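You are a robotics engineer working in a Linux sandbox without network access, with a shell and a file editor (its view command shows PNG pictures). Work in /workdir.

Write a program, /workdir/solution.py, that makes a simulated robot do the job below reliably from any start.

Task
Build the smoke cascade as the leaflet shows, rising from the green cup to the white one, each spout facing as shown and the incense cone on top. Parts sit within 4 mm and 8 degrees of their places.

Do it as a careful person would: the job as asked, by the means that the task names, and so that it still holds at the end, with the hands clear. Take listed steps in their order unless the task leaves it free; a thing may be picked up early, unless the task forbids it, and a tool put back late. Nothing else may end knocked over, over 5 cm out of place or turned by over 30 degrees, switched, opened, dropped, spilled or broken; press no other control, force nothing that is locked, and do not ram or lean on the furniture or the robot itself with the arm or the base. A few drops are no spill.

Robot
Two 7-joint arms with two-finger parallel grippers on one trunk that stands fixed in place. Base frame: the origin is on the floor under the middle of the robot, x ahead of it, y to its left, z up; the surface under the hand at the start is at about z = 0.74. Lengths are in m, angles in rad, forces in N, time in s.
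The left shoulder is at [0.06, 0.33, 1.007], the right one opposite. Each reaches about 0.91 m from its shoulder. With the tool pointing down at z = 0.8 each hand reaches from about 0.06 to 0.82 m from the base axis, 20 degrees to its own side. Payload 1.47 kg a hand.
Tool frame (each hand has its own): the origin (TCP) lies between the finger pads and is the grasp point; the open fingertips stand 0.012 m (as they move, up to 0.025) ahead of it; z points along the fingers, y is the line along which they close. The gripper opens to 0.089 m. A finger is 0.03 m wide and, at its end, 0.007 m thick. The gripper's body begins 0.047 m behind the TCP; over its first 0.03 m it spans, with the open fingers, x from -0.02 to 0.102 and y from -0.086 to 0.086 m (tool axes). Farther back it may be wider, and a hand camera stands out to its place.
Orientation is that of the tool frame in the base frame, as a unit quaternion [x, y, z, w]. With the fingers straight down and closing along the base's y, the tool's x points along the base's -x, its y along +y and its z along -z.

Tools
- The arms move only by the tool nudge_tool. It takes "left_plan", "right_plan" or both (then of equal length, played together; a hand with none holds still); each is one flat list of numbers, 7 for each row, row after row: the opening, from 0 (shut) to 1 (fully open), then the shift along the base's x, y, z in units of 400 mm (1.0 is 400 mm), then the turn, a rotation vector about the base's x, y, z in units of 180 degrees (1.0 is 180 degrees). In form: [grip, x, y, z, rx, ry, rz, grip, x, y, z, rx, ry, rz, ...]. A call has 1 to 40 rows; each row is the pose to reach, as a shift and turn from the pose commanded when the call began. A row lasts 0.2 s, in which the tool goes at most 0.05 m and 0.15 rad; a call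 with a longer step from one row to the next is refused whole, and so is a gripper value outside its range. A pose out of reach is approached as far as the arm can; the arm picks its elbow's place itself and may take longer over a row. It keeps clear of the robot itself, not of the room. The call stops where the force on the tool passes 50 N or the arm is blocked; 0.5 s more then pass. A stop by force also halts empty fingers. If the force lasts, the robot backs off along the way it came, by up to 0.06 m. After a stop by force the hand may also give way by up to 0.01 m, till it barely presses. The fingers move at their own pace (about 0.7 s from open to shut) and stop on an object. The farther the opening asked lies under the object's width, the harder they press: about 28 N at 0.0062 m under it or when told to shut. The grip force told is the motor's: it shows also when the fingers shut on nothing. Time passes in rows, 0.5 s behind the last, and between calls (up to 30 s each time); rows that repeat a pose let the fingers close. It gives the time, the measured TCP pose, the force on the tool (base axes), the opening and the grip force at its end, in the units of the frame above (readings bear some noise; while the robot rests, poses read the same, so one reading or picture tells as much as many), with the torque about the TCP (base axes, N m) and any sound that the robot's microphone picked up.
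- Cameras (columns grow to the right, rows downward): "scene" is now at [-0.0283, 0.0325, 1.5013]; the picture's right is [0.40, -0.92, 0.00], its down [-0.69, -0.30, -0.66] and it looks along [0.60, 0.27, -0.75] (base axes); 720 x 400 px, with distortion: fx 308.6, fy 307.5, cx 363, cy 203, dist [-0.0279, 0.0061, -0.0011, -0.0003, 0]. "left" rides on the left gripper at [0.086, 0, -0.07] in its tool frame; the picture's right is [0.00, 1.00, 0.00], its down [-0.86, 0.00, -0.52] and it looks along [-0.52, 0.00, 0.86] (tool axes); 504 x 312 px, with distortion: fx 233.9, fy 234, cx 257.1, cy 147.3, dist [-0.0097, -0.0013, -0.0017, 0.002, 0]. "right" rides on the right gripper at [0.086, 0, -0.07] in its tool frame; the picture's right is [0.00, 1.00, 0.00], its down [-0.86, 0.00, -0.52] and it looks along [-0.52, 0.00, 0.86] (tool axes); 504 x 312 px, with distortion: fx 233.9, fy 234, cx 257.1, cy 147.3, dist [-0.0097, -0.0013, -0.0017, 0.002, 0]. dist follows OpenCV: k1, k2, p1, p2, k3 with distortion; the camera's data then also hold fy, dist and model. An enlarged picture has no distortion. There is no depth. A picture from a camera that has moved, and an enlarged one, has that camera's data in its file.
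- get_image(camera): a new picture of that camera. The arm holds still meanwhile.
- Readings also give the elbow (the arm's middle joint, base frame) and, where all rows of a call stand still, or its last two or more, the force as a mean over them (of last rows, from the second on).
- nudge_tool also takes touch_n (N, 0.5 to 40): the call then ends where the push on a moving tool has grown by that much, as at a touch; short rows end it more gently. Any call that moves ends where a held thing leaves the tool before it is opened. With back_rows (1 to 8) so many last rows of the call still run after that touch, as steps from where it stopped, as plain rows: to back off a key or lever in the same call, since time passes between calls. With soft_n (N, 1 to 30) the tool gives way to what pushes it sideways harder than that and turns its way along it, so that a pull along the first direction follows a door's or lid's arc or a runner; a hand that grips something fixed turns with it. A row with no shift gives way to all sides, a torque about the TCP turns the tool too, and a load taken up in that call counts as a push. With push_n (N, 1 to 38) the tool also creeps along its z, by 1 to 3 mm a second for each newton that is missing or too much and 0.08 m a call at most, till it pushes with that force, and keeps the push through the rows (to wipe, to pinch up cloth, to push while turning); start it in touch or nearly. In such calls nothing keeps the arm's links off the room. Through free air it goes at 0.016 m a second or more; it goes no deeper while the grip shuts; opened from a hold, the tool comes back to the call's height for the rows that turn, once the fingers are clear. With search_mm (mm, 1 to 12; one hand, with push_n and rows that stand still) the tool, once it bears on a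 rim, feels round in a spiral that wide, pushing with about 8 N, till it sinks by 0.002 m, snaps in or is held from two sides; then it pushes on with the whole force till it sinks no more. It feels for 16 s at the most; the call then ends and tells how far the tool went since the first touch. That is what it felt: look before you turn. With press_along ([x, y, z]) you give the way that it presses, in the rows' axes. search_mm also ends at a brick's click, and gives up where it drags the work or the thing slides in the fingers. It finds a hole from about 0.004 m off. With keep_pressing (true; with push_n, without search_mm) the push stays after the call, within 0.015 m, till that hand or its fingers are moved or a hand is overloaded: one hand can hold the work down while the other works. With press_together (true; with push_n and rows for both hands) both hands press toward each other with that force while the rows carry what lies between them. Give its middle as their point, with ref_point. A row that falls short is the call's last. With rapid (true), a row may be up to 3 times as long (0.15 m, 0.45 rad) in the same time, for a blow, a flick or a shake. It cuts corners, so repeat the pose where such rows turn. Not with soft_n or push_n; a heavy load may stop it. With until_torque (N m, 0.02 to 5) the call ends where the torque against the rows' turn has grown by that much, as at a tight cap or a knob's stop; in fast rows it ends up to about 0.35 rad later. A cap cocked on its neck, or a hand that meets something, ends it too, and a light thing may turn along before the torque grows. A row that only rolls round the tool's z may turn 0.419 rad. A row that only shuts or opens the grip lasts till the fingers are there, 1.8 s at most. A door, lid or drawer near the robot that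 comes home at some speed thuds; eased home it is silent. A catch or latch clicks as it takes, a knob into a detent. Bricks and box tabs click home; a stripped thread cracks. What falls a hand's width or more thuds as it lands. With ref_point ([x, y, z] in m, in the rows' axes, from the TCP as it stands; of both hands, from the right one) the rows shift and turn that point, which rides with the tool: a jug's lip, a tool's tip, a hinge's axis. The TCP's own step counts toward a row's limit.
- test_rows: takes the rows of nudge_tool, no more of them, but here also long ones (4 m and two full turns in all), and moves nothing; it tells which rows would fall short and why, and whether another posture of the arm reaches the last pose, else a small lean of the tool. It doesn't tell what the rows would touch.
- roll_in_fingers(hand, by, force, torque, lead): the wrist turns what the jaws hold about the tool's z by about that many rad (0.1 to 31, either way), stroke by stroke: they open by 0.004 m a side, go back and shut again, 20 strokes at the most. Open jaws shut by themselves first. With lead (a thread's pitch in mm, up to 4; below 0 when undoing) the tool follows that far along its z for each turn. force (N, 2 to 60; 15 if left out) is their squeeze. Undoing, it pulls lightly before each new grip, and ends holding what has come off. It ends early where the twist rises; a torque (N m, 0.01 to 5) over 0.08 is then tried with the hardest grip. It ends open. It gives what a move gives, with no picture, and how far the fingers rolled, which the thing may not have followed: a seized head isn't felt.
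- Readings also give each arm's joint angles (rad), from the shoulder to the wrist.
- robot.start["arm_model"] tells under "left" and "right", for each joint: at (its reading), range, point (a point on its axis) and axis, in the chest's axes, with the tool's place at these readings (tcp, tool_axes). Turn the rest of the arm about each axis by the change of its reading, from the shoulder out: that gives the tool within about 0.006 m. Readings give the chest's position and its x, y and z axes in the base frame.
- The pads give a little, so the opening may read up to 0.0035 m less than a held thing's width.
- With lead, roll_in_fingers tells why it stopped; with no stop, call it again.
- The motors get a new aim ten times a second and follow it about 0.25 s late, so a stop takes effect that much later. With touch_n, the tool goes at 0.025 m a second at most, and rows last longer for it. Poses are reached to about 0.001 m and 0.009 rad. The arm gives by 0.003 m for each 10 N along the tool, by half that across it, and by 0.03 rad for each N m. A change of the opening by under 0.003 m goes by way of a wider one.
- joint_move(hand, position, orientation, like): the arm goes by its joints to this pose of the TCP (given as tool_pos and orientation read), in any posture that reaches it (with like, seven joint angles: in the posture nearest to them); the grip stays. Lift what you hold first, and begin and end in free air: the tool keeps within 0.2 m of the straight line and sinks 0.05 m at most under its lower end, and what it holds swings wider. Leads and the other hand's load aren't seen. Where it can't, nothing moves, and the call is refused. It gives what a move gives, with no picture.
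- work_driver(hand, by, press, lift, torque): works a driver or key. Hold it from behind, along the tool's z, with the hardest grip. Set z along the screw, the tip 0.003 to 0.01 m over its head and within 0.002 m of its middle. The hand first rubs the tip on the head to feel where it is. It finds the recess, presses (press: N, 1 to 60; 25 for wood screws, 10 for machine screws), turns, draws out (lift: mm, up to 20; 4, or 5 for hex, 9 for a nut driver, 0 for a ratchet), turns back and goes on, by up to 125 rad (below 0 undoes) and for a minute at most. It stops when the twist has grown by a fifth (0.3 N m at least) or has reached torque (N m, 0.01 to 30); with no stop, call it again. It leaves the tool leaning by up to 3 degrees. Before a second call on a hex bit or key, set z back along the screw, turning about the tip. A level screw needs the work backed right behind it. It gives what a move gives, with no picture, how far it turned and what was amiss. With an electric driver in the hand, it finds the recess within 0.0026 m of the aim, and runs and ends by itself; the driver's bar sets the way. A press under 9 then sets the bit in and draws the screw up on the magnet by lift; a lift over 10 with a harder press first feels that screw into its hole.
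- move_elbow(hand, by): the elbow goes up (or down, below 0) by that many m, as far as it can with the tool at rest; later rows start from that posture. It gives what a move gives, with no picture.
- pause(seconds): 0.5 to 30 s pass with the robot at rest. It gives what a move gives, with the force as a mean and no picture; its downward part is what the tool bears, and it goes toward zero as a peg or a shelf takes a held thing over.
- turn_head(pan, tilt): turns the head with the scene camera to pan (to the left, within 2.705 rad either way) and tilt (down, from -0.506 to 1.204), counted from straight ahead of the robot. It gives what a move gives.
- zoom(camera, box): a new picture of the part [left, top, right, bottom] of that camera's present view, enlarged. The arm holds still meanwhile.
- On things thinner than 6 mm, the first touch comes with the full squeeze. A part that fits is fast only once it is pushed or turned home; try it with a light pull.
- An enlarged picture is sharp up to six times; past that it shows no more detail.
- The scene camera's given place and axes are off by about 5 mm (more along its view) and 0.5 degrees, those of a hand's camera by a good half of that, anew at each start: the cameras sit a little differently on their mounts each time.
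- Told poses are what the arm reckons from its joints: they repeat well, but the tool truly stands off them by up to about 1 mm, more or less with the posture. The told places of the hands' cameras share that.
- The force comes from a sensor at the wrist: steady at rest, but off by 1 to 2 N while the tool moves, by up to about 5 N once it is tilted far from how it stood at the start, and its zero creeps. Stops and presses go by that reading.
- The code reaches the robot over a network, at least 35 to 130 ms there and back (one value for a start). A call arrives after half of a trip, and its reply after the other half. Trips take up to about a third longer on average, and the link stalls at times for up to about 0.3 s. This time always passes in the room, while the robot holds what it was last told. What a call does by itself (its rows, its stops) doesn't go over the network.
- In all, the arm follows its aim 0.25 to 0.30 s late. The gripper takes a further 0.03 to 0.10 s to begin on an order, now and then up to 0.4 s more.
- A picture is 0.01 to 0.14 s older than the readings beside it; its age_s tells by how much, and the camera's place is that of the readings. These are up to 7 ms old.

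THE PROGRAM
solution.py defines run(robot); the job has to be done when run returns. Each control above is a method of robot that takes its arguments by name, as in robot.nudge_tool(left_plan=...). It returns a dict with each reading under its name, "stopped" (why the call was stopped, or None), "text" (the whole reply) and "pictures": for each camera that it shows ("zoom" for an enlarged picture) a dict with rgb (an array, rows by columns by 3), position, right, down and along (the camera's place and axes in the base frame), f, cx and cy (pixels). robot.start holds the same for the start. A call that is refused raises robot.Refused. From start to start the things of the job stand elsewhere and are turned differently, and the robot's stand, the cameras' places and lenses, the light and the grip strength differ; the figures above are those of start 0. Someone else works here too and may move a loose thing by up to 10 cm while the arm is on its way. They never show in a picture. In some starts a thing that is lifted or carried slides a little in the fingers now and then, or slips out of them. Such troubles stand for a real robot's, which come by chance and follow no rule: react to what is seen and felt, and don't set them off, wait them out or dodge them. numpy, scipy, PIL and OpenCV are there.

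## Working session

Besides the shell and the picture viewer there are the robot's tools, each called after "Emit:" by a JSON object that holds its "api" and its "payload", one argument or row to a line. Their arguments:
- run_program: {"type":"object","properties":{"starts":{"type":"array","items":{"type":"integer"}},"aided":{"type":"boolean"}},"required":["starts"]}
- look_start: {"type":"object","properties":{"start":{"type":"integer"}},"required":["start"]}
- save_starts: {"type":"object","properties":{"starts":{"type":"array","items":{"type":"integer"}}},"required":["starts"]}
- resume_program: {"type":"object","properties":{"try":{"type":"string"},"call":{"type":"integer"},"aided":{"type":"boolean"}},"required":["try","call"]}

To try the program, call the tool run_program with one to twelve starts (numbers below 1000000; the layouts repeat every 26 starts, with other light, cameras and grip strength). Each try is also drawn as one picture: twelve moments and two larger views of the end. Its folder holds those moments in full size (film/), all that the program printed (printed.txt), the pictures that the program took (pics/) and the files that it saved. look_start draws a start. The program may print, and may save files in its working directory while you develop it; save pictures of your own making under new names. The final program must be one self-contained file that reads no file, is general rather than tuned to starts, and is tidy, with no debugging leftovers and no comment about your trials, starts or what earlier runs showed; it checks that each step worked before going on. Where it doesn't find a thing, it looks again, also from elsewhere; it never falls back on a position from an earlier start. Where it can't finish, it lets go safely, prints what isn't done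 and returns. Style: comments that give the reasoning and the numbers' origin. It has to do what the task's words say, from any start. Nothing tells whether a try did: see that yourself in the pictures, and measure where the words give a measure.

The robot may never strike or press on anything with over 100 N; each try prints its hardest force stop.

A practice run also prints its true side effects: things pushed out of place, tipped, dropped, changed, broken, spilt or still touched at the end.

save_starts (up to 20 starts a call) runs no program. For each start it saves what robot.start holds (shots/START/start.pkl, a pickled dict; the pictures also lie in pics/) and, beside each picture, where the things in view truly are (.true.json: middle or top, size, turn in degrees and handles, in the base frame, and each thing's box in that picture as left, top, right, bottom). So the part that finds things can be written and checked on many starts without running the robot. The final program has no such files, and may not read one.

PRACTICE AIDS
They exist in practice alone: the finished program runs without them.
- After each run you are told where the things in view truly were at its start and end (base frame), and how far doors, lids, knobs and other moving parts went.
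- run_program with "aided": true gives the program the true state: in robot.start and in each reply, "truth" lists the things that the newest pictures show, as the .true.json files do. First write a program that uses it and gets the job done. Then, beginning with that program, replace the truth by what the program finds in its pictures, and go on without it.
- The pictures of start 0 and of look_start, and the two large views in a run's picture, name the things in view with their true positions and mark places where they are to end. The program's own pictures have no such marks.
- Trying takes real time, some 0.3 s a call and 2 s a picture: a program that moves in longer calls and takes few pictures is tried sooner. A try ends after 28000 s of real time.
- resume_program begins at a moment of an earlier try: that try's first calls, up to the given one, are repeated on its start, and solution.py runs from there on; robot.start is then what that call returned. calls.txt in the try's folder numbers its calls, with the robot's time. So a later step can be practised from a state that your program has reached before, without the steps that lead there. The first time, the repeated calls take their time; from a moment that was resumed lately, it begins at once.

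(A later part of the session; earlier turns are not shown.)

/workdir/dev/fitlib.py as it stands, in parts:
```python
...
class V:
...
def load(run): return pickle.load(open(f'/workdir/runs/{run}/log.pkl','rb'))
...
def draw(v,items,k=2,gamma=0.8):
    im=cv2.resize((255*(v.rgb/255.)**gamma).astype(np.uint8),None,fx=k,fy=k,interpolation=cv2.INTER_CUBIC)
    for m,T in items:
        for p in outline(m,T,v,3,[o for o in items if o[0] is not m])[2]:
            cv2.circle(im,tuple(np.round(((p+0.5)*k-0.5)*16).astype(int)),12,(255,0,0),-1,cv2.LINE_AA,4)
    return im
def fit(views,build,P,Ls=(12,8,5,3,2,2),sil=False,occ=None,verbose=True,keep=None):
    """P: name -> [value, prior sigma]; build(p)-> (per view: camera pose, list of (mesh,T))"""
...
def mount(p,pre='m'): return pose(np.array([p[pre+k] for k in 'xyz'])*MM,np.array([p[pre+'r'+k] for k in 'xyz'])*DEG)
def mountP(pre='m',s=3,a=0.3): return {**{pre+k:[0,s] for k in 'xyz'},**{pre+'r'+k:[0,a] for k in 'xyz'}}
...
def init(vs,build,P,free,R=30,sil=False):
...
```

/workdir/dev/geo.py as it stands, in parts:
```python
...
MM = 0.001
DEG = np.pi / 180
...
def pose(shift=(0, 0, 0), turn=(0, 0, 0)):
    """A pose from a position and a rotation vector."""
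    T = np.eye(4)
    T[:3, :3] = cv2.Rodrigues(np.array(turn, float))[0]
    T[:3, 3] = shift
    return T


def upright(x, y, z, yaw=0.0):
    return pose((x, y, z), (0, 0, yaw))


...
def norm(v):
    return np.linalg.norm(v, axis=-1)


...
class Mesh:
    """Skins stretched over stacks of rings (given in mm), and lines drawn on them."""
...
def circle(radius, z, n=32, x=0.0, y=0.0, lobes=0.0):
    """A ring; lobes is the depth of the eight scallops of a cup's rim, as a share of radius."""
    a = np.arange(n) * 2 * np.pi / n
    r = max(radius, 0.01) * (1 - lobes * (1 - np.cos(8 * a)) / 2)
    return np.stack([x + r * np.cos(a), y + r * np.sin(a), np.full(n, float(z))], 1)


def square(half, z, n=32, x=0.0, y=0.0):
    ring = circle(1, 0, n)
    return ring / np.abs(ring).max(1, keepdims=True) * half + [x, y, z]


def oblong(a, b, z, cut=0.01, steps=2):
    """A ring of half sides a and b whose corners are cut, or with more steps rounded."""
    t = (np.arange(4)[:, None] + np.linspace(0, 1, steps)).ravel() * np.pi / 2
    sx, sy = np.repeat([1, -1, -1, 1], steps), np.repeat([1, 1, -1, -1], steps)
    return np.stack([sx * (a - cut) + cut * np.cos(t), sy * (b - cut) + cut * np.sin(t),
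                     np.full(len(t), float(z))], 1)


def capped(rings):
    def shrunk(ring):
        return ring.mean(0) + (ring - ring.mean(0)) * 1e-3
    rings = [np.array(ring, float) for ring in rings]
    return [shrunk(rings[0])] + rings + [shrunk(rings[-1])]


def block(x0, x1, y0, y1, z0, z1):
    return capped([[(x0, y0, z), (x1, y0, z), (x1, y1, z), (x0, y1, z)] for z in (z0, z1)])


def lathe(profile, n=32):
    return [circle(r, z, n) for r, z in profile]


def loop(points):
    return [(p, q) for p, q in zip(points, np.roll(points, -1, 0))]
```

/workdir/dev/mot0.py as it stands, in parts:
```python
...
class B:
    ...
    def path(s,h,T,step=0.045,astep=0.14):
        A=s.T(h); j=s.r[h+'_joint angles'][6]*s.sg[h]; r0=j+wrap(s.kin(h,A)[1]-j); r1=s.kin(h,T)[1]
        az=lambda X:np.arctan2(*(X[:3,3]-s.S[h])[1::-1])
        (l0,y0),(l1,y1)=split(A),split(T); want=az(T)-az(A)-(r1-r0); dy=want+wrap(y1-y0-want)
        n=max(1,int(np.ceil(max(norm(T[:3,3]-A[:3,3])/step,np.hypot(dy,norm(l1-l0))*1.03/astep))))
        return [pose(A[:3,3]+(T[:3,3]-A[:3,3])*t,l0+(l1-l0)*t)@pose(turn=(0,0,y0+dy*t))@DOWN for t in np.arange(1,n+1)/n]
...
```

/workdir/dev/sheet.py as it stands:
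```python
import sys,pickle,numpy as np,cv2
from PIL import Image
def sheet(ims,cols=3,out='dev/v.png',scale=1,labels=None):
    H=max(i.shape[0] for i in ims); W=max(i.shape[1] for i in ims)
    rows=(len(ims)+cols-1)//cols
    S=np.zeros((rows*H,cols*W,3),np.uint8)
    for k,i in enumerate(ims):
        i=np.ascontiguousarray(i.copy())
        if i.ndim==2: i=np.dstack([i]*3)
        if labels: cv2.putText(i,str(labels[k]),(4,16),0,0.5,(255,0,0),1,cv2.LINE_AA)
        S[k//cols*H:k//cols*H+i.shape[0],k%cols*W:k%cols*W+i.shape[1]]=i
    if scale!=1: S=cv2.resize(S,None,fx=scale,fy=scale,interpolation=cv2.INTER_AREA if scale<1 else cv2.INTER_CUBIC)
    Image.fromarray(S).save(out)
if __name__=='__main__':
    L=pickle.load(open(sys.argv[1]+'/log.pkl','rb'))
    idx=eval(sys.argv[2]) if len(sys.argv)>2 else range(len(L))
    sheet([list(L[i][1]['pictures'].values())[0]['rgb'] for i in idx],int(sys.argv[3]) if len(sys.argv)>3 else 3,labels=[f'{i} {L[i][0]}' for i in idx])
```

Emit:
{"api": "run_program", "payload": {
  "starts": [1],
  "aided": true
}}

```text
start 1: the program ran to its end; ended at 239 s after 135 calls; force stops 0; side effects: none; picture: runs/009_start1/film.png
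truly, at the start (base frame, m): black basin middle [0.533, 0.076, 0.753], turned 177.0 degrees; shortest stem middle [0.689, 0.221, 0.773], turned -84.0 degrees; green spouted cup middle [0.474, -0.322, 0.756], turned -121.0 degrees; short stem middle [0.68, 0.312, 0.785], turned -84.0 degrees; yellow spouted cup middle [0.691, 0.082, 0.756], turned -146.0 degrees; long stem middle [0.693, 0.175, 0.797], turned -84.0 degrees; blue spouted cup middle [0.478, -0.15, 0.756], turned -138.0 degrees; longest stem middle [0.684, 0.267, 0.809], turned -84.0 degrees; white spouted cup middle [0.77, 0.301, 0.756], turned -88.0 degrees; brass cone collar middle [0.589, -0.097, 0.753], turned 38.0 degrees; incense cone middle [0.704, -0.149, 0.758], turned -106.0 degrees; raw paste bar middle [0.452, 0.845, 0.746], turned -90.0 degrees; raw paste bar middle [0.405, 0.845, 0.746], turned -90.0 degrees; raw paste bar middle [0.499, 0.845, 0.746], turned -90.0 degrees; raw paste bar middle [0.546, 0.845, 0.746], turned -90.0 degrees; wooden punch middle [0.595, 0.845, 0.756], turned -90.0 degrees
truly, at the end (base frame, m): black basin middle [0.533, 0.076, 0.753], turned 177.0 degrees; shortest stem middle [0.689, 0.221, 0.773], turned -84.0 degrees; green spouted cup middle [0.474, -0.322, 0.756], turned -121.0 degrees; short stem middle [0.68, 0.312, 0.785], turned -84.0 degrees; yellow spouted cup middle [0.691, 0.082, 0.756], turned -146.0 degrees; long stem middle [0.693, 0.175, 0.797], turned -84.0 degrees; blue spouted cup middle [0.478, -0.15, 0.756], turned -138.0 degrees; longest stem middle [0.684, 0.267, 0.809], turned -84.0 degrees; white spouted cup middle [0.77, 0.301, 0.756], turned -88.0 degrees; brass cone collar middle [0.589, -0.097, 0.753], turned 38.0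 degrees; incense cone middle [0.704, -0.149, 0.758], turned -106.0 degrees
.026 -1.869] [0.318, 1.044, -0.787, 0.932, 0.777, 1.375, 1.578] []
go left [0.6569 0.3544 0.9471] err [-0.3 -0.6  0.4] [ 0.1 -0.1 -0.2] None F [0.0, 0.2, 0.2] w 0.0888 0.1 t 178.9 kin [ 0.141 -2.642] [0.85, 0.618, -1.168, 1.702, 0.773, 1.114, 2.169] []
go left [0.6098 0.2114 0.9145] err [ 0.7 -0.2  0.1] [ 0.1 -0.2 -0. ] None F [-0.2, 0.1, 0.4] w 0.0888 0.1 t 189.3 kin [0.2   2.477] [0.656, 0.227, -0.414, 2.021, -0.15, 0.675, -2.372] []
go left [0.6528 0.1768 0.9527] err [-0.5 -0.6 -0.4] [ 0.   0.4 -0.2] None F [-0.1, 0.2, 0.2] w 0.0888 0.0 t 191.3 kin [0.085 1.78 ] [0.63, 0.527, -0.456, 1.431, 0.136, 1.213, -1.864] []
go left [0.6669 0.3166 0.9527] err [-0.1  0.7  0.5] [-0.2  0.3  0.2] None F [0.1, 0.2, 0.2] w 0.0888 0.1 t 198.2 kin [ 0.091 -1.853] [0.716, 0.724, -1.075, 1.429, 0.74, 1.381, 1.443] []
go left [0.6101 0.2861 0.8996] err [ 0.1 -0.1 -0.1] [ 0.5  0.4 -0.5] None F [-0.1, 0.2, 0.1] w 0.0888 0.0 t 201.2 kin [ 0.244 -2.651] [1.246, 0.531, -1.318, 2.108, 1.066, 0.791, 1.941] []
go left [0.494  0.0757 0.8376] err [ 0.7 -0.   0. ] [ 0.1  0.2 -0.1] None F [-0.2, 0.3, 0.3] w 0.0888 0.1 t 212.1 kin [0.278 2.525] [1.107, 0.206, -0.545, 2.325, -0.154, 0.396, -2.416] []
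go left [ 0.4823 -0.0043  0.9823] err [-0.4  0.3  0.6] [-0.   0.3  0. ] None F [-0.1, 0.4, 0.4] w 0.0888 0.1 t 214.5 kin [0.136 1.465] [1.196, 0.262, -0.595, 1.716, 0.159, 1.215, -1.576] []
go left [0.5244 0.0945 0.8254] err [-0.2  0.1 -0. ] [ 0.4 -0.   0.1] None F [-0.3, 0.2, 0.1] w 0.0888 0.2 t 216.9 kin [0.256 0.76 ] [1.045, 0.328, -0.621, 2.201, 0.745, 0.555, -1.283] []
go left [0.6013 0.0862 0.9395] err [ 0.1 -0.1 -0.5] [ 0.  -0.5  0.3] None F [-0.1, 0.3, 0.4] w 0.0888 0.0 t 219.8 kin [ 0.101 -0.572] [1.119, 0.623, -0.935, 1.524, 0.513, 1.25, 0.267] []
go left [0.5482 0.1098 0.8484] err [ 0.   0.1 -0.4] [-0.1 -0.1 -0.3] None F [0.0, 0.3, 0.0] w 0.0888 0.0 t 222.2 kin [ 0.18  -1.514] [1.229, 0.634, -1.035, 1.874, 0.84, 1.119, 0.963] []
go left [0.4783 0.1599 0.9909] err [-0.2 -0.1  0.8] [-0.3  0.  -0.1] None F [0.0, 0.2, 0.3] w 0.0888 0.0 t 224.6 kin [ 0.208 -2.535] [1.927, 0.623, -1.82, 2.018, 0.623, 1.347, 2.042] []
go left [0.53 0.33 0.83] err [ 0.2  0.  -0.2] [0.2 0.2 0.2] None F [0.1, 0.6, 0.4] w 0.0888 0.2 t 227.3 kin [ 0.249 -1.642] [1.138, 0.522, -1.194, 2.18, 0.648, 0.869, 1.185] []
go left [0.28 0.5  1.08] err [-0.5  0.8  0.2] [0.1 0.1 0.2] None F [0.4, 0.2, 0.4] w 0.0888 0.0 t 238.8 kin [0.271 1.799] [1.97, 0.738, -2.808, 2.297, 0.22, 1.553, -2.061] []
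real 176.00375056266785
```

```bash
cd /workdir; cut -c1-250 runs/009_start1/printed.txt | head -40; python3 - <<'E'
import sys; sys.path.insert(0,'dev')
from fitlib import *
L=load('009_start1')
sheet([V(r).rgb[:312,:504] for t,r in L[4:]],7,scale=0.5,labels=[f'{i+4} {t}' for i,(t,r) in enumerate(L[4:])])
E
```

```text
right hand would fall short: row 2 (row 2: joint 1, 7 at its end (1 is at the shoulder); short by 0.0 m and 0.087 rad; another posture of the arm reaches the last pose)
go right [ 0.28 -0.5   1.08] err [ 0.4 -0.4 -0.7] [ 0.  -0.  -0.2] None F [0.5, -0.4, -0.5] w 0.0888 0.0 t 3.6 kin [ 0.271 -1.799] [0.188, -0.843, -0.52, 2.285, -0.38, 1.625, -1.335] []
go left [0.28 0.5  1.08] err [-0.3  0.2 -0.4] [ 0.   0.3 -0.1] None F [0.1, 0.1, -0.2] w 0.0888 0.1 t 10.6 kin [0.271 1.799] [0.03, -0.782, -0.436, 2.292, -0.304, 1.588, -1.436] []
dict_keys(['stopped', 'text', '3.93 times; it has an f, cx and cy of its own', 'truth', 'pictures', 'hand', 'state'])
go right [ 0.454  -0.1807  0.8406] err [-0.1  0.1  0.5] [0.  0.1 0.1] None F [0.6, -0.4, -1.5] w 0.0888 0.1 t 16.6 kin [0.357 2.505] [-0.168, -0.072, 0.513, 2.599, 0.522, 0.396, 2.121] []
go right [ 0.4905 -0.186   0.8911] err [ 0.2 -0.8 -0.1] [-0.2  0.1 -0.3] None F [0.2, 0.0, -0.6] w 0.0888 0.1 t 19.0 kin [0.249 1.558] [-0.176, 0.051, 0.503, 2.218, -0.035, 0.881, 1.587] []
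go right [ 0.4724 -0.1391  0.8483] err [ 0.4  0.7 -0.1] [-0.2  0.1  0.1] None F [0.3, -0.2, -0.1] w 0.0888 0.1 t 24.8 kin [ 0.26  -1.615] [-0.234, 0.161, 0.677, 2.258, -0.147, 0.766, -1.508] []
go right [ 0.4146 -0.1441  0.8362] err [ 0.1 -0.4 -0.3] [-0.   0.   0.3] None F [0.5, -1.1, -1.3] w 0.0888 0.1 t 27.5 kin [ 0.411 -2.344] [-0.445, -0.236, 0.953, 2.765, -0.733, 0.138, -1.81] []
go right [ 0.4673 -0.1479  0.9546] err [-0.2  0.9  0.3] [-0.1  0.  -0.1] None F [-0.2, -0.2, 0.0] w 0.0888 0.0 t 29.5 kin [ 0.17  -2.527] [0.021, 0.147, 0.344, 1.883, 0.11, 1.377, -2.616] []
go right [ 0.4402 -0.3413  0.8406] err [ 0.1  0.2 -0.1] [-0.  -0.1  0. ] None F [0.8, -0.8, -1.3] w 0.0888 0.1 t 40.1 kin [0.397 2.491] [-0.422, -0.204, 0.391, 2.73, 0.618, 0.408, 2.046] []
go right [ 0.472  -0.36    0.8911] err [0.6 0.  0.5] [-0.1 -0.1 -0.1] None F [0.0, -0.2, -0.3] w 0.0888 0.0 t 42.5 kin [0.287 1.55 ] [-0.461, -0.091, 0.384, 2.367, 0.044, 0.859, 1.518] []
go right [ 0.4729 -0.3098  0.8483] err [ 0.2 -0.1 -0.3] [-0.2 -0.2  0.1] None F [0.2, -0.6, -0.2] w 0.0888 0.0 t 48.3 kin [ 0.3   -1.612] [-0.262, -0.002, 0.311, 2.421, -0.003, 0.721, -1.609] []
go right [ 0.4176 -0.2926  0.8362] err [-0.7  0.1 -0.2] [ 0.   0.1 -0.1] None F [0.0, -1.1, -0.2] w 0.0888 0.2 t 51.0 kin [ 0.451 -2.311] [-0.475, -0.347, 0.639, 2.906, -0.668, 0.15, -1.838] []
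go right [ 0.4649 -0.316   0.9546] err [-0.2  0.   0.7] [-0.3  0.1 -0.1] None F [0.1, -0.5, -0.3] w 0.0888 0.1 t 53.0 kin [ 0.207 -2.527] [-0.01, 0.003, -0.037, 2.044, 0.148, 1.356, -2.658] []
go right [ 0.5652 -0.1279  0.8376] err [ 0.5  0.4 -0.2] [-0.1  0.3  0.3] None F [0.6, -0.6, -1.6] w 0.0888 0.0 t 61.8 kin [0.237 2.533] [0.435, 0.293, -0.084, 2.152, 0.401, 0.482, 2.243] []
go right [ 0.6018 -0.1328  0.8881] err [-0.5 -0.6  0.3] [ 0.1 -0.1 -0. ] None F [-0.1, 0.0, -0.6] w 0.0888 0.1 t 64.2 kin [0.132 1.576] [0.391, 0.426, -0.051, 1.709, 0.024, 1.005, 1.56] []
go right [ 0.5833 -0.0862  0.8453] err [ 0.6  0.7 -0.2] [-0.1 -0.1 -0.1] None F [0.0, 0.3, -0.4] w 0.0888 0.0 t 70.0 kin [ 0.14 -1.62] [0.019, 0.543, 0.492, 1.737, -0.311, 0.937, -1.419] []
go right [ 0.5256 -0.0916  0.8332] err [-0.4 -0.6  0.2] [0.  0.1 0.3] None F [0.8, -1.3, -0.9] w 0.0888 0.0 t 72.7 kin [ 0.292 -2.406] [0.084, 0.244, 0.405, 2.29, -1.101, 0.386, -1.613] []
go right [ 0.5783 -0.095   0.9516] err [ 0.2 -0.  -0.3] [-0.2 -0.1 -0.1] None F [-0.5, -0.4, 0.1] w 0.0888 0.2 t 74.7 kin [ 0.058 -2.526] [-0.037, 0.663, 0.613, 1.248, -0.173, 1.567, -2.421] []
go right [ 0.6708 -0.1815  0.8492] err [ 0.1 -0.4 -0.3] [ 0.2  0.  -0.1] None F [0.6, -0.7, -1.2] w 0.0888 0.0 t 84.9 kin [0.152 2.543] [0.436, 0.52, -0.267, 1.782, 0.492, 0.651, 2.227] []
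go right [ 0.6979 -0.2121  0.9047] err [-0.9 -0.3 -0.4] [0.  0.2 0.1] None F [0.2, -0.2, -0.6] w 0.0888 0.0 t 86.9 kin [0.065 1.834] [0.298, 0.665, -0.216, 1.304, 0.251, 1.176, 1.7] []
go right [ 0.6803 -0.1175  0.8727] err [ 0.8 -0.1  0.3] [-0.1  0.2 -0.1] None F [0.4, -0.5, 0.2] w 0.0888 0.2 t 93.6 kin [ 0.066 -1.865] [0.096, 0.754, 0.4, 1.286, -0.405, 1.152, -1.655] []
go right [ 0.5799 -0.1333  0.9491] err [-0.2  0.1 -0.6] [-0.1  0.1 -0. ] None F [0.0, -0.4, -0.7] w 0.0888 0.0 t 95.8 kin [ 0.179 -2.635] [-0.204, 0.223, 0.644, 1.918, -0.305, 0.895, -2.426] []
go right [0.5192 0.0395 0.8376] err [-0.5 -0.2  0.9] [ 0.2 -0.  -0.1] None F [0.6, -0.7, -1.4] w 0.0888 0.1 t 104.9 kin [0.192 2.54 ] [0.597, 0.407, 0.052, 1.983, 0.29, 0.513, 2.34] []
go right [ 5.896e-01 -2.000e-04  9.823e-01] err [ 0.5  0.2 -0.4] [-0.  -0.   0.5] None F [0.1, -0.1, -0.2] w 0.0888 0.1 t 107.3 kin [0.058 1.489] [0.497, 0.548, 0.086, 1.248, -0.045, 1.347, 1.504] []
go right [0.5126 0.0746 0.8254] err [-0.9 -0.2  0.2] [ 0.1  0.  -0.2] None F [0.2, -0.7, -0.7] w 0.0888 0.0 t 109.9 kin [0.17  0.746] [0.606, 0.501, 0.182, 1.868, -0.501, 0.602, 1.082] []
go right [0.5481 0.1434 0.9395] err [ 1.   0.6 -0.5] [ 0.1 -0.3 -0.1] None F [0.0, 0.0, -0.3] w 0.0888 0.0 t 112.8 kin [ 0.019 -0.581] [0.541, 0.892, 0.497, 0.873, -0.386, 1.447, -0.431] []
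go right [0.5069 0.1024 0.8484] err [-0.2 -0.4  0.3] [-0.3  0.3 -0. ] None F [0.2, -0.5, 0.4] w 0.0888 0.0 t 115.2 kin [ 0.095 -1.531] [0.391, 0.74, 0.616, 1.459, -0.661, 1.164, -1.168] []
go right [0.4351 0.0552 0.9909] err [-0.1  0.6 -0.2] [ 0.5  0.  -0.1] None F [0.6, 0.0, -0.1] w 0.0888 0.1 t 117.6 kin [ 0.133 -2.552] [-0.096, 0.374, 1.052, 1.702, -0.333, 1.26, -2.321] []
go right [ 0.53 -0.22  0.83] err [ 0.5 -0.1  0.4] [-0.2  0.1  0. ] None F [0.0, -0.2, -0.2] w 0.0888 0.0 t 125.0 kin [0.236 0.871] [-0.152, 0.258, 0.391, 2.166, -0.148, 0.744, 0.979] []
go right [ 0.28 -0.5   1.08] err [ 0.1 -0.5 -0.5] [ 0.1  0.1 -0.1] None F [-0.1, -0.2, 0.2] w 0.0888 0.0 t 135.4 kin [ 0.271 -1.799] [-0.244, -0.716, -0.274, 2.3, -0.176, 1.541, -1.588] []
go left [0.6449 0.0762 0.8472] err [ 0.1 -1.3 -0.5] [-0.1 -0.1 -0.1] None F [-0.1, 0.3, 0.2] w 0.0888 0.1 t 141.5 kin [0.143 2.543] [0.609, 0.539, -0.185, 1.759, -0.124, 0.599, -2.463] []
go left [0.648  0.0354 0.9027] err [-0.4 -0.1  0.4] [-0.   0.1 -0.1] None F [-0.2, 0.3, 0.2] w 0.0888 0.1 t 144.6 kin [0.057 1.835] [0.66, 0.707, -0.25, 1.248, 0.073, 1.176, -1.874] []
go left [0.6911 0.1214 0.8707] err [-0.8 -0.5 -0.9] [ 0.1 -0.   0.1] None F [0.0, 0.3, 0.0] w 0.0888 0.1 t 152.3 kin [ 0.058 -1.865] [0.766, 0.904, -0.799, 1.22, 0.737, 1.267, 1.52] []
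go left [0.6016 0.1695 0.9471] err [ 0.3 -0.4 -0.3] [-0.1  0.1  0. ] None F [-0.1, 0.1, -0.1] w 0.0888 0.0 t 155.1 kin [ 0.171 -2.637] [1.306, 0.513, -1.236, 1.848, 0.71, 1.045, 2.176] []
go left [0.7284 0.2804 0.8472] err [-0.6  0.6  0.2] [0.2 0.1 0.3] None F [0.0, 0.1, 0.4] w 0.0888 0.2 t 165.3 kin [0.111 2.547] [0.337, 0.653, -0.279, 1.59, -0.002, 0.67, -2.541] []
go left [0.7446 0.2429 0.9027] err [-0.4 -0.6  0.2] [-0.1 -0.2 -0. ] None F [0.1, 0.3, 0.3] w 0.0888 0.1 t 168.4 kin [0.026 1.84 ] [0.337, 0.88, -0.346, 0.974, 0.178, 1.288, -1.915] []
go left [0.7572 0.3383 0.8707] err [ 0.1 -0.9  0.5] [-0.1 -0.1 -0.2] None F [0.0, 0.3, 0.2] w 0.0888 0.1 t 175.8 kin [ 0.026 -1.869] [0.318, 1.044, -0.787, 0.932, 0.777, 1.375, 1.578] []
go left [0.6569 0.3544 0.9471] err [-0.3 -0.6  0.4] [ 0.1 -0.1 -0.2] None F [0.0, 0.2, 0.2] w 0.0888 0.1 t 178.9 kin [ 0.141 -2.642] [0.85, 0.618, -1.168, 1.702, 0.773, 1.114, 2.169] []
go left [0.6098 0.2114 0.9145] err [ 0.7 -0.2  0.1] [ 0.1 -0.2 -0. ] None F [-0.2, 0.1, 0.4] w 0.0888 0.1 t 189.3 kin [0.2   2.477] [0.656, 0.227, -0.414, 2.021, -0.15, 0.675, -2.372] []
```

View /workdir/dev/v.png

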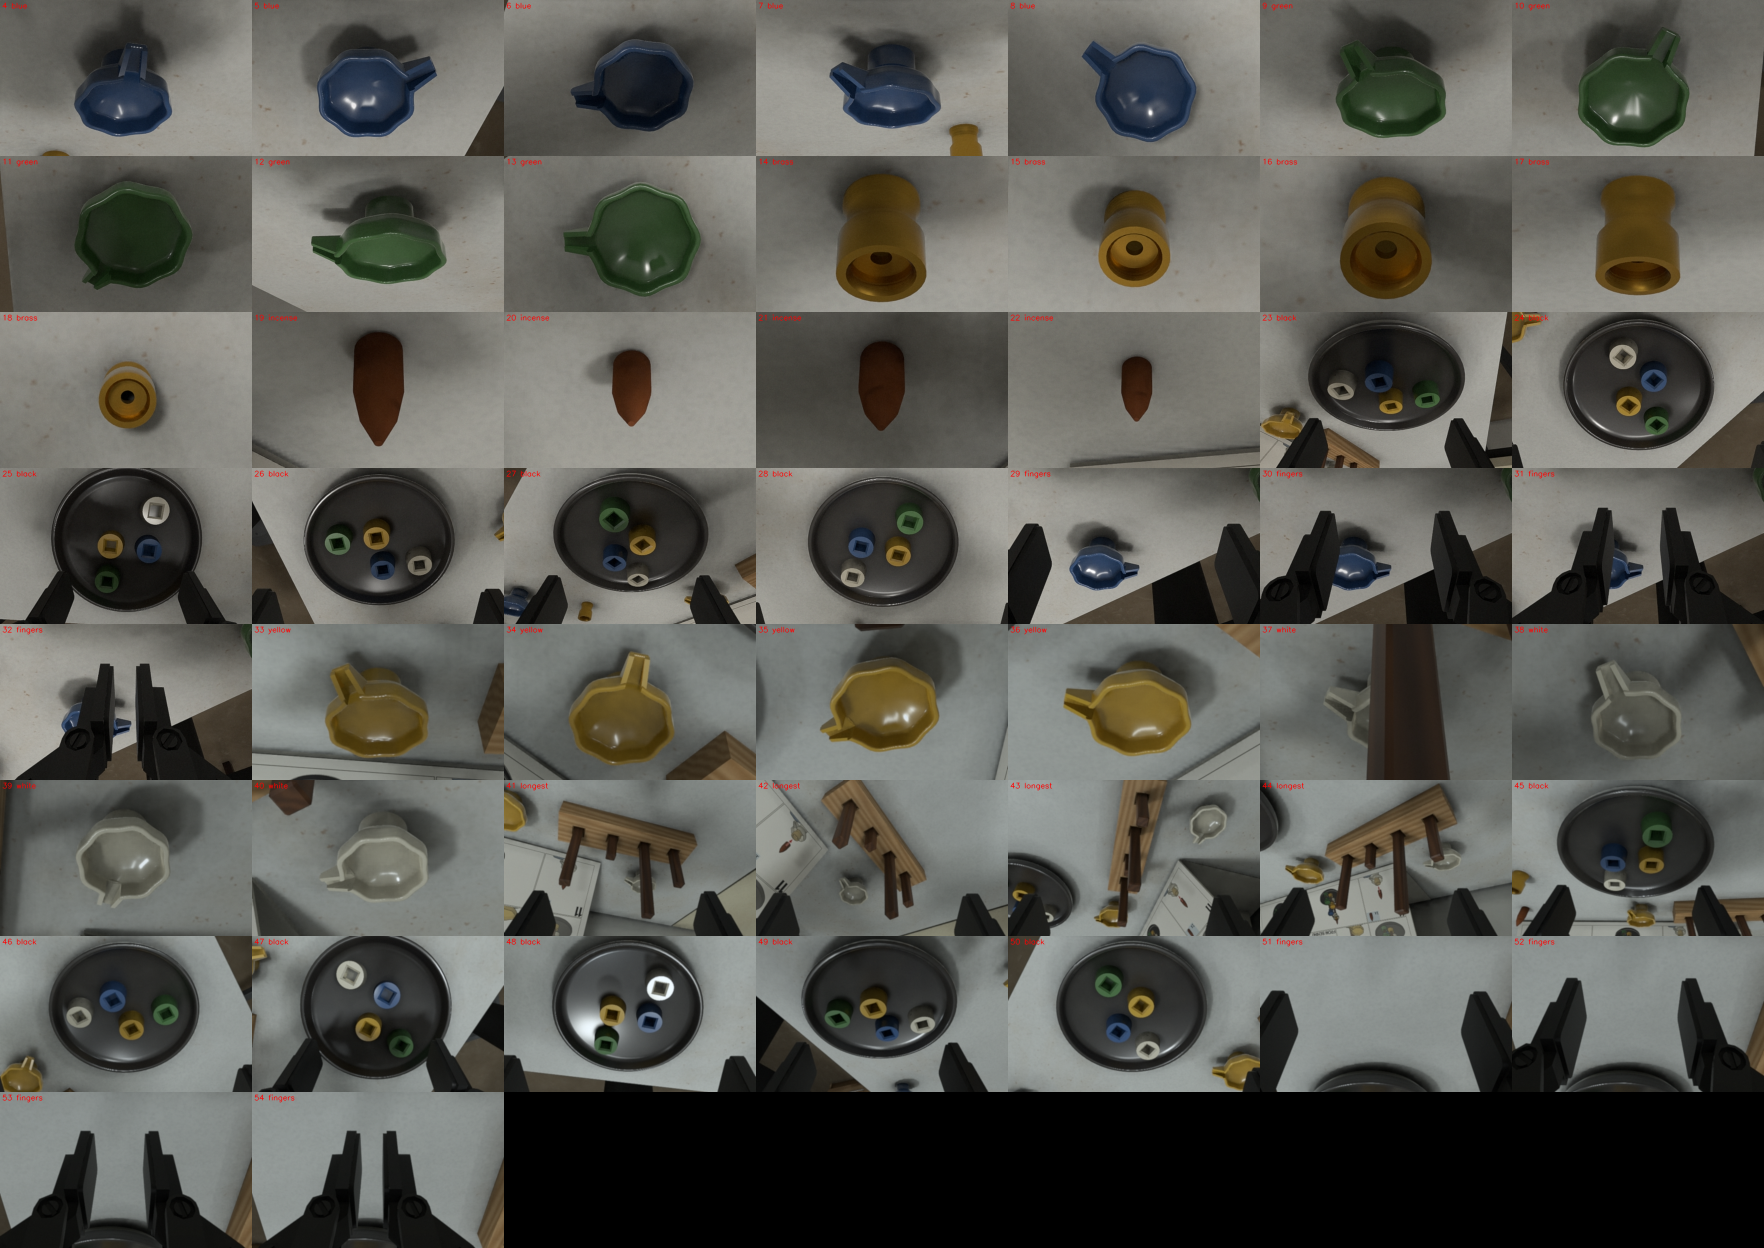

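```bash
cd /workdir/dev; cat > fit_basin.py <<'E'
from fitlib import *
L=load('009_start1')
vs=[V(r) for t,r in load('008_start1') if t=='basin']; hs=['l']*len(vs)
for t,r in L:
    if t=='black': vs.append(V(r)); hs.append(r['hand'][0])
def basin(p):
    st=[]; d=p['d']
    for x,y in((d,-d/2),(0,-d/2),(0,d/2),(-d,d/2)):
        z=p['z']; x+=p['ox']; y+=p['oy']
        st.append([circle(p['rb'],4,32,x,y),circle(p['r'],z,32,x,y),square(p['so'],z,32,x,y),square(p['si'],z-p['ch'],32,x,y),square(p['si'],z-16,32,x,y)])
    st.append(lathe([(0,0),(p['R0'],0),(p['R'],p['H']-1.5),(p['R']-1.5,p['H']),(p['R']-3,p['H']-1.5),(76,4),(0,4)],64))
    return Mesh(st)
P=dict(X=[533,2],Y=[76,0.3],A=[176.6,2],z=[27,2],r=[13.4,2],rb=[15.3,2],so=[7.6,2],si=[5.9,2],ch=[1.8,2],d=[41.6,2],ox=[0,3],oy=[3.5,3],R=[86,3],R0=[80,3],H=[16,3],**mountP('l'),**mountP('r'))
P['lx'][0]=3.4;P['ly'][0]=0.9
def build(p):
    m=basin(p); T=upright(p['X']*MM,p['Y']*MM,0.74,p['A']*DEG)
    return [(v.told@mount(p,h)@mount(p,f'_{i}') if f'_{i}x' in p else v.told@mount(p,h),[(m,T)]) for i,(v,h) in enumerate(zip(vs,hs))]
init(vs,build,P,['lx','ly','lz','rx','ry','rz','lrx','lry','rrx','rry'])
keep=lambda v,m,E,t,uv,n:(E[:,0]<640)|(norm(m.V[E[:,0],:2])>0.0845)&(m.V[E[:,0],2]>0.005)
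p,B=fit(vs,build,P,(4,3,3,2,2),keep=keep)
for k in P: P[k][0]=p[k]
for i in range(len(vs)): P.update(mountP(f'_{i}',0.4,0.08))
p,B=fit(vs,build,P,(3,2,2),keep=keep)
for i in range(len(vs)): print(hs[i],np.array([p[f'_{i}{k}'] for k in ('x','y','z','rx','ry','rz')]))
pickle.dump(p,open('basin_fit.pkl','wb'))
sheet([draw(vs[i],B[i][1],1.5,0.6) for i in (7,11)],2,'/workdir/dev/v.png')
E
time python3 fit_basin.py
```

```text
init [ 3.59   0.177 -1.705  0.697 -0.342  0.198 -0.261 -0.071 -0.072 -0.144] 4.7186656021269755
n 21949 median |r| 0.5462756126413747 inliers 0.6766595289079229
X=532.74(0.01)  Y=75.71(0.01)  A=176.44(0.02)  z=27.79(0.02)  r=14.28(0.01)  rb=16.13(0.02)  so=8.06(0.01)  si=6.27(0.01)  ch=1.97(0.02)  d=44.40(0.01)  ox=0.02(0.01)  oy=3.89(0.01)  R=86.42(0.02)  R0=80.00(3.00)  H=20.44(0.02)  lx=4.00(0.02)  ly=0.31(0.02)  lz=-6.80(0.05)  lrx=-0.37(0.00)  lry=-0.13(0.00)  lrz=-0.10(0.02)  rx=1.72(0.03)  ry=1.48(0.03)  rz=-5.70(0.06)  rrx=0.09(0.01)  rry=-0.37(0.01)  rrz=-0.18(0.02)
n 21921 median |r| 0.2911078383516441 inliers 0.7953560512750331
X=532.90(0.11)  Y=75.77(0.10)  A=176.52(0.07)  z=27.57(0.44)  r=14.24(0.02)  rb=16.17(0.04)  so=8.05(0.01)  si=6.24(0.01)  ch=1.98(0.02)  d=44.28(0.06)  ox=0.16(0.01)  oy=3.95(0.01)  R=86.16(0.12)  R0=80.00(3.00)  H=20.54(0.44)  lx=3.84(0.18)  ly=0.95(0.24)  lz=-6.26(0.49)  lrx=-0.16(0.03)  lry=-0.09(0.04)  lrz=-0.21(0.06)  rx=1.05(0.25)  ry=0.81(0.30)  rz=-6.26(0.52)  rrx=-0.02(0.04)  rry=-0.22(0.05)  rrz=0.02(0.07)
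l [-0.265 -0.496  0.338 -0.009 -0.005  0.046]
l [ 0.064  0.639  0.075  0.153 -0.029  0.06 ]
l [-0.179  1.752  0.587  0.518  0.061 -0.078]
l [ 0.414  0.881 -0.762  0.209 -0.113 -0.009]
l [ 0.959  0.05  -0.039  0.04  -0.225 -0.015]
l [-0.997  0.39   0.02   0.076  0.286  0.033]
l [-0.061 -0.14  -0.518 -0.032 -0.056 -0.055]
r [ 0.275  0.723 -0.503  0.063 -0.026 -0.058]
r [-1.077 -0.351 -0.603 -0.009  0.009 -0.014]
r [-0.38  -0.473 -0.061 -0.07   0.024  0.047]
r [ 0.183 -0.698 -0.664  0.029  0.012 -0.077]
r [ 0.14  -0.494  0.593 -0.169  0.147  0.117]
r [ 0.847  1.281  1.229  0.149 -0.157 -0.001]
l [-0.311 -0.393  0.04  -0.158  0.029 -0.031]
l [-1.228 -0.906 -0.627 -0.284  0.176  0.036]
l [ 0.34  -0.535  0.035 -0.191  0.001 -0.016]
l [ 0.297 -0.165  0.674 -0.031 -0.063  0.014]
l [-0.079  0.48   0.077  0.09   0.108  0.143]
l [ 1.043 -1.545  0.112 -0.366 -0.167 -0.137]
real	0m6.311s
user	0m10.158s
sys	0m0.191s
```

View /workdir/dev/v.png

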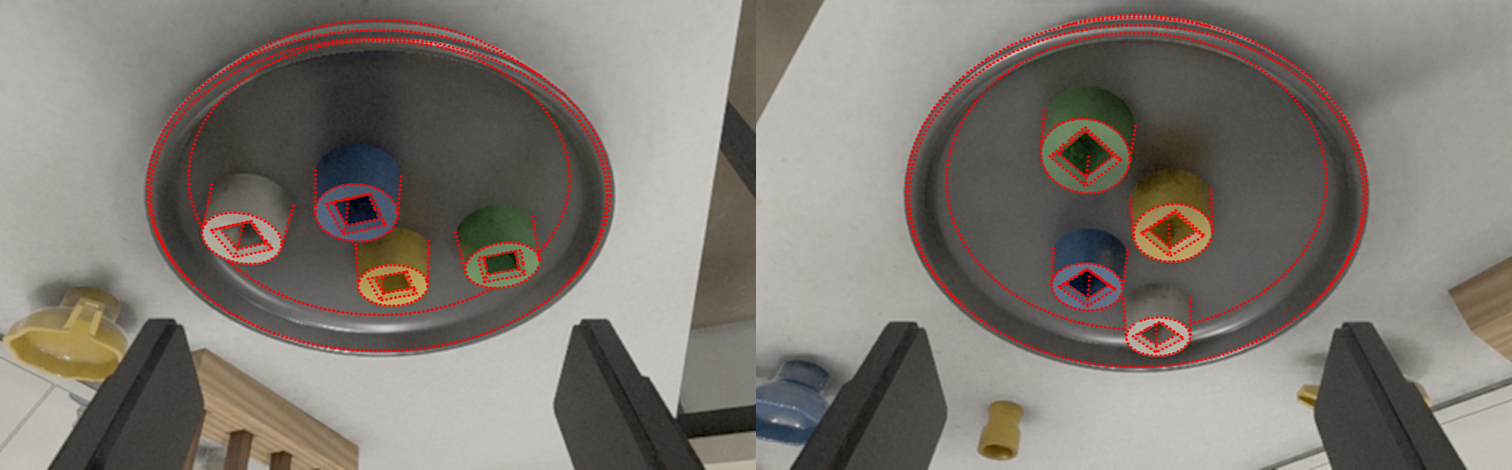

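```bash
cd /workdir/dev; python3 - <<'E'
s=open('fit_basin.py').read()
s=s.replace("(E[:,0]<640)|(norm(m.V[E[:,0],:2])>0.0845)&(m.V[E[:,0],2]>0.005)","(E[:,0]<640)")
s=s.replace("R=[86,3],R0=[80,3],H=[16,3]","R=[86,0],R0=[80,0],H=[20,0]").replace("oy=[3.5,3]","oy=[3.9,0]").replace("ox=[0,3]","ox=[0,0]").replace("Y=[76,0.3]","Y=[76,3]")
s=s.replace("(4,3,3,2,2)","(5,4,4,3,3,3,2,2)").replace("(3,2,2)","(3,3,2,2,2)")
open('fit_basin.py','w').write(s)
E
python3 fit_basin.py
```

```text
init [ 3.321  0.638 -1.678  1.026  0.729  0.066 -0.118  0.011  0.126 -0.23 ] 2.358442312038676
n 12207 median |r| 0.39038467155127865 inliers 0.7852871303350537
X=532.72(0.00)  Y=75.74(0.00)  A=176.69(0.03)  z=27.77(0.02)  r=14.22(0.01)  rb=16.09(0.02)  so=8.03(0.01)  si=6.25(0.01)  ch=1.98(0.02)  d=44.24(0.03)  lx=3.98(0.02)  ly=0.27(0.02)  lz=-5.93(0.13)  lrx=-0.38(0.01)  lry=-0.12(0.01)  lrz=-0.34(0.03)  rx=1.92(0.04)  ry=0.78(0.04)  rz=-6.83(0.14)  rrx=-0.08(0.01)  rry=-0.40(0.01)  rrz=-0.51(0.03)
n 12216 median |r| 0.1270181605791963 inliers 0.9050425671250819
X=532.78(0.11)  Y=75.68(0.11)  A=176.56(0.09)  z=27.78(0.47)  r=14.15(0.02)  rb=16.10(0.05)  so=8.00(0.01)  si=6.20(0.01)  ch=1.96(0.01)  d=44.00(0.07)  lx=3.86(0.23)  ly=0.71(0.27)  lz=-4.94(0.52)  lrx=-0.27(0.03)  lry=-0.10(0.06)  lrz=-0.23(0.08)  rx=1.72(0.33)  ry=1.68(0.36)  rz=-6.19(0.55)  rrx=0.15(0.05)  rry=-0.38(0.07)  rrz=-0.08(0.09)
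l [-0.196 -0.427  0.296  0.005 -0.023 -0.01 ]
l [-0.04   0.185  0.031  0.042  0.019  0.036]
l [-0.002 -0.031  0.549  0.01   0.037  0.034]
l [ 0.126  0.125  0.058  0.064 -0.019  0.008]
l [ 0.294 -0.126 -0.082  0.028 -0.049 -0.001]
l [ 0.013  0.116 -0.04   0.044 -0.015 -0.012]
l [-0.291 -0.289 -0.369 -0.073 -0.014 -0.022]
r [-0.019  0.24   0.2   -0.053  0.016  0.007]
r [-0.343  0.053  0.057  0.019 -0.061 -0.049]
r [-0.381 -0.431 -0.036  0.057 -0.042  0.039]
r [ 0.308 -0.387 -0.16   0.053  0.036  0.002]
r [ 0.353  0.051 -0.206  0.01   0.043  0.003]
r [ 0.079  0.491  0.158 -0.067  0.009  0.028]
l [-0.352  0.008 -0.348 -0.062  0.01  -0.064]
l [-0.067  0.158 -0.476 -0.04  -0.036 -0.047]
l [ 0.201 -0.053 -0.002  0.031  0.04  -0.019]
l [ 0.042 -0.002  0.379  0.042  0.002  0.027]
l [ 0.266  0.222  0.038 -0.04   0.025  0.093]
l [ 0.005  0.122 -0.017 -0.043  0.025 -0.015]
```

```bash
cd /workdir/dev; cat > fit_parts.py <<'E'
from fitlib import *
L=load('009_start1'); M=pickle.load(open('basin_fit.pkl','rb'))
def views(tag,skip=()): 
    return [V(r) for i,(t,r) in enumerate(L) if t==tag and i not in skip]
def run(vs,mk,P,Ls=(8,6,4,3,3,2,2),R=25,gam=0.6,show=(0,),**kw):
    for i in range(len(vs)): P.update(mountP(f'_{i}',0.3,0.06))
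    def build(p):
        it=mk(p)
        return [(v.told@mount(M,v.r['hand'][0])@mount(p,f'_{i}'),it) for i,v in enumerate(vs)]
    if R: init(vs,build,P,['X','Y'],R)
    p,B=fit(vs,build,P,Ls,**kw)
    return [draw(vs[i],B[i][1],1,gam) for i in show]
def cup(p):
    R,lo,w=p['R'],p['lo'],p['w']; n=48
    bowl=[circle(0,12,n),square(6.2,12,n),square(6.2,2,n),square(8,0,n),circle(p['rf'],0,n),circle(p['rf'],12,n),circle(R-p['d1'],p['z1'],n,lobes=lo*0.6),circle(R,p['z2'],n,lobes=lo),circle(R,p['H']-0.7,n,lobes=lo),circle(R-0.8,p['H'],n,lobes=lo),circle(R-w+0.8,p['H'],n,lobes=lo),circle(R-w,p['H']-0.7,n,lobes=lo),circle(R-w,25,n,lobes=lo),circle(R-7,20,n),circle(0,16,n)]
    def U(x,h,z0,z1,t): return [(x,h,z0),(x,h,z1),(x,h-t,z1),(x,h-t,z0+t),(x,t-h,z0+t),(x,t-h,z1),(x,-h,z1),(x,-h,z0)]
    sp=capped([U(R-2,p['h0'],p['b0'],p['t0'],p['t']),U(R+p['L'],p['h1'],p['b1'],p['t1'],p['t'])])
    return Mesh([bowl,sp])
def at(p): return upright(p['X']*MM,p['Y']*MM,0.74,p['A']*DEG)
if __name__=='__main__':
    ims=[]
    for n,c,a,R,sk in(('green',(474,-322),-121,28,()),('yellow',(691,82),-146,26.4,()),('blue',(478,-150),-138,24.6,()),('white',(770,301),-88,23,(37,))):
        P=dict(X=[c[0]-6*np.cos(a*DEG),2],Y=[c[1]-6*np.sin(a*DEG),2],A=[a,1],R=[R,1],lo=[0.06,0.02],w=[2.5,0.5],rf=[13,1],d1=[3.5,1],z1=[19,1],z2=[25,1],H=[32,0.5],h0=[6,1],h1=[4.5,1],b0=[20,1],b1=[21,1],t0=[31,1],t1=[26,1],t=[1.6,0.5],L=[12,1])
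        print(n); ims+=run(views(n,sk),lambda p:[(cup(p),at(p))],P,show=(0,))
    P=dict(X=[589,2],Y=[-97,2],A=[0,0],r0=[11,1],z0=[3,1],r1=[9.5,1],z1=[6,1],z2=[13,1],z3=[17,1],R=[12,1],H=[27,1],ro=[9.3,1],ri=[8,1],ch=[1.3,1],zf=[20,1],rh=[2.8,1])
    ims+=run(views('brass'),lambda p:[(Mesh([lathe([(0,0),(p['r0'],0),(p['r0'],p['z0']),(p['r1'],p['z1']),(p['r1'],p['z2']),(p['R'],p['z3']),(p['R'],p['H']),(p['ro'],p['H']),(p['ri'],p['H']-p['ch']),(p['ri'],p['zf']),(p['rh'],p['zf']),(p['rh'],1)],48)]),at(p))],P,Ls=(12,10,8,6,4,4,3,3,3),show=(1,3))
    P=dict(X=[704,2],Y=[-149,2],A=[0,0],r0=[7.4,1],r1=[7.4,1],z1=[18,2],r2=[5,1],z2=[29,2],r3=[1,1],H=[37,1])
    ims+=run(views('incense'),lambda p:[(Mesh([lathe([(0,0),(p['r0'],0),(p['r1'],p['z1']),(p['r2'],p['z2']),(p['r3'],p['H']),(0,p['H'])],48)]),at(p))],P,Ls=(10,8,6,4,4,3,3,3))
    def holder(p):
        T=at(p); xs=[p['x%d'%k] for k in range(4)]
        it=[(Mesh([block(-p['a'],p['a'],-p['b'],p['b'],0,p['H'])],[l for x in xs for l in loop(oblong(p['s'],p['s'],p['H']+0.01)[::2]+[x,0,0])]),T)]
        for x,l in zip(xs,(74,122,50,98)):
            h=p['h']; c=p['c']; l=l+p['dl']
            it.append((Mesh([capped([oblong(h-c,h-c,0,0.3),oblong(h,h,c,p['cv']),oblong(h,h,l-c,p['cv']),oblong(h-c,h-c,l,0.3)])]),T@pose((x*MM,0,0.008))))
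        return it
    P=dict(X=[687,2],Y=[244,2],A=[-84,1],a=[95,1],b=[25,1],H=[24,1],s=[8,1],x0=[-69,1],x1=[-23,1],x2=[23,1],x3=[69,1],h=[6,0.5],c=[0.8,0.4],cv=[1,0.4],dl=[0,1])
    ims+=run(views('longest'),holder,P,Ls=(4,3,3,2,2),R=0,show=(1,3))
    sheet(ims,3,'/workdir/dev/v.png')
E
time python3 fit_parts.py
```

```text
green
init [ 477.197 -317.269] 4.531718670194209
n 5212 median |r| 0.7131650095702589 inliers 0.48944742900997695
X=477.89(0.16)  Y=-317.69(0.15)  A=-121.91(0.04)  R=27.95(0.02)  lo=0.07(0.00)  w=1.30(0.01)  rf=12.57(0.05)  d1=2.71(0.05)  z1=19.93(0.06)  z2=25.35(0.08)  H=33.18(0.03)  h0=6.57(0.03)  h1=4.89(0.02)  b0=22.87(0.08)  b1=23.25(0.06)  t0=33.43(0.05)  t1=27.37(0.05)  t=2.45(0.02)  L=12.42(0.03)
yellow
init [696.295  85.094] 3.305685053480005
n 3985 median |r| 0.5813367863980233 inliers 0.48858218318695107
X=696.32(0.20)  Y=86.19(0.17)  A=-146.68(0.04)  R=26.22(0.02)  lo=0.07(0.00)  w=1.41(0.01)  rf=10.39(0.06)  d1=3.75(0.11)  z1=20.37(0.15)  z2=26.19(0.06)  H=33.79(0.04)  h0=6.41(0.03)  h1=4.97(0.02)  b0=24.28(0.08)  b1=25.06(0.06)  t0=34.86(0.06)  t1=28.73(0.06)  t=2.53(0.02)  L=13.05(0.03)
blue
init [ 483.306 -146.059] 5.11849491649798
n 4903 median |r| 0.5404367813274673 inliers 0.5847440342647359
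X=482.71(0.16)  Y=-146.07(0.15)  A=-138.28(0.03)  R=25.40(0.02)  lo=0.07(0.00)  w=2.85(0.01)  rf=12.52(0.04)  d1=2.75(0.13)  z1=20.30(0.17)  z2=24.45(0.06)  H=33.00(0.04)  h0=6.39(0.02)  h1=5.00(0.02)  b0=21.97(0.08)  b1=21.89(0.05)  t0=31.55(0.06)  t1=25.80(0.05)  t=2.51(0.02)  L=11.37(0.02)
white
init [770.163 306.805] 2.0487821880313675
n 2923 median |r| 0.39556344021319745 inliers 0.5928840232637701
X=769.76(0.22)  Y=306.84(0.20)  A=-87.51(0.05)  R=21.67(0.02)  lo=0.07(0.00)  w=1.54(0.01)  rf=11.87(0.04)  d1=0.46(0.11)  z1=22.27(0.17)  z2=22.42(0.06)  H=33.76(0.05)  h0=6.58(0.03)  h1=5.06(0.02)  b0=23.38(0.13)  b1=22.57(0.09)  t0=33.75(0.07)  t1=27.13(0.07)  t=2.55(0.02)  L=12.94(0.04)
init [588.851 -97.547] 7.517169699630983
n 2801 median |r| 0.12830915022922065 inliers 0.9150303463048911
X=589.04(0.16)  Y=-97.42(0.15)  r0=11.23(0.01)  z0=2.44(0.10)  r1=9.84(0.02)  z1=4.21(0.24)  z2=12.19(0.07)  z3=15.09(0.03)  R=12.06(0.01)  H=27.34(0.02)  ro=9.40(0.01)  ri=8.24(0.01)  ch=6.07(0.02)  zf=21.28(0.02)  rh=2.94(0.01)
init [ 703.37 -149.28] 9.927779888174115
n 597 median |r| 0.09498947233211537 inliers 0.9782244556113903
X=703.88(0.21)  Y=-149.09(0.20)  r0=7.52(0.01)  r1=7.55(0.01)  z1=17.22(0.10)  r2=5.50(0.03)  z2=27.54(0.09)  r3=1.21(0.02)  H=36.62(0.04)
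n 3917 median |r| 0.31737046478373077 inliers 0.7669134541741128
X=686.72(0.18)  Y=243.41(0.18)  A=-84.27(0.03)  a=95.30(0.06)  b=25.03(0.03)  H=23.88(0.06)  s=7.97(0.03)  x0=-69.16(0.06)  x1=-23.10(0.05)  x2=22.99(0.05)  x3=69.30(0.06)  h=5.63(0.01)  c=-0.31(0.03)  cv=0.30(0.03)  dl=-0.75(0.08)
real	0m7.493s
user	0m13.149s
sys	0m0.129s
```

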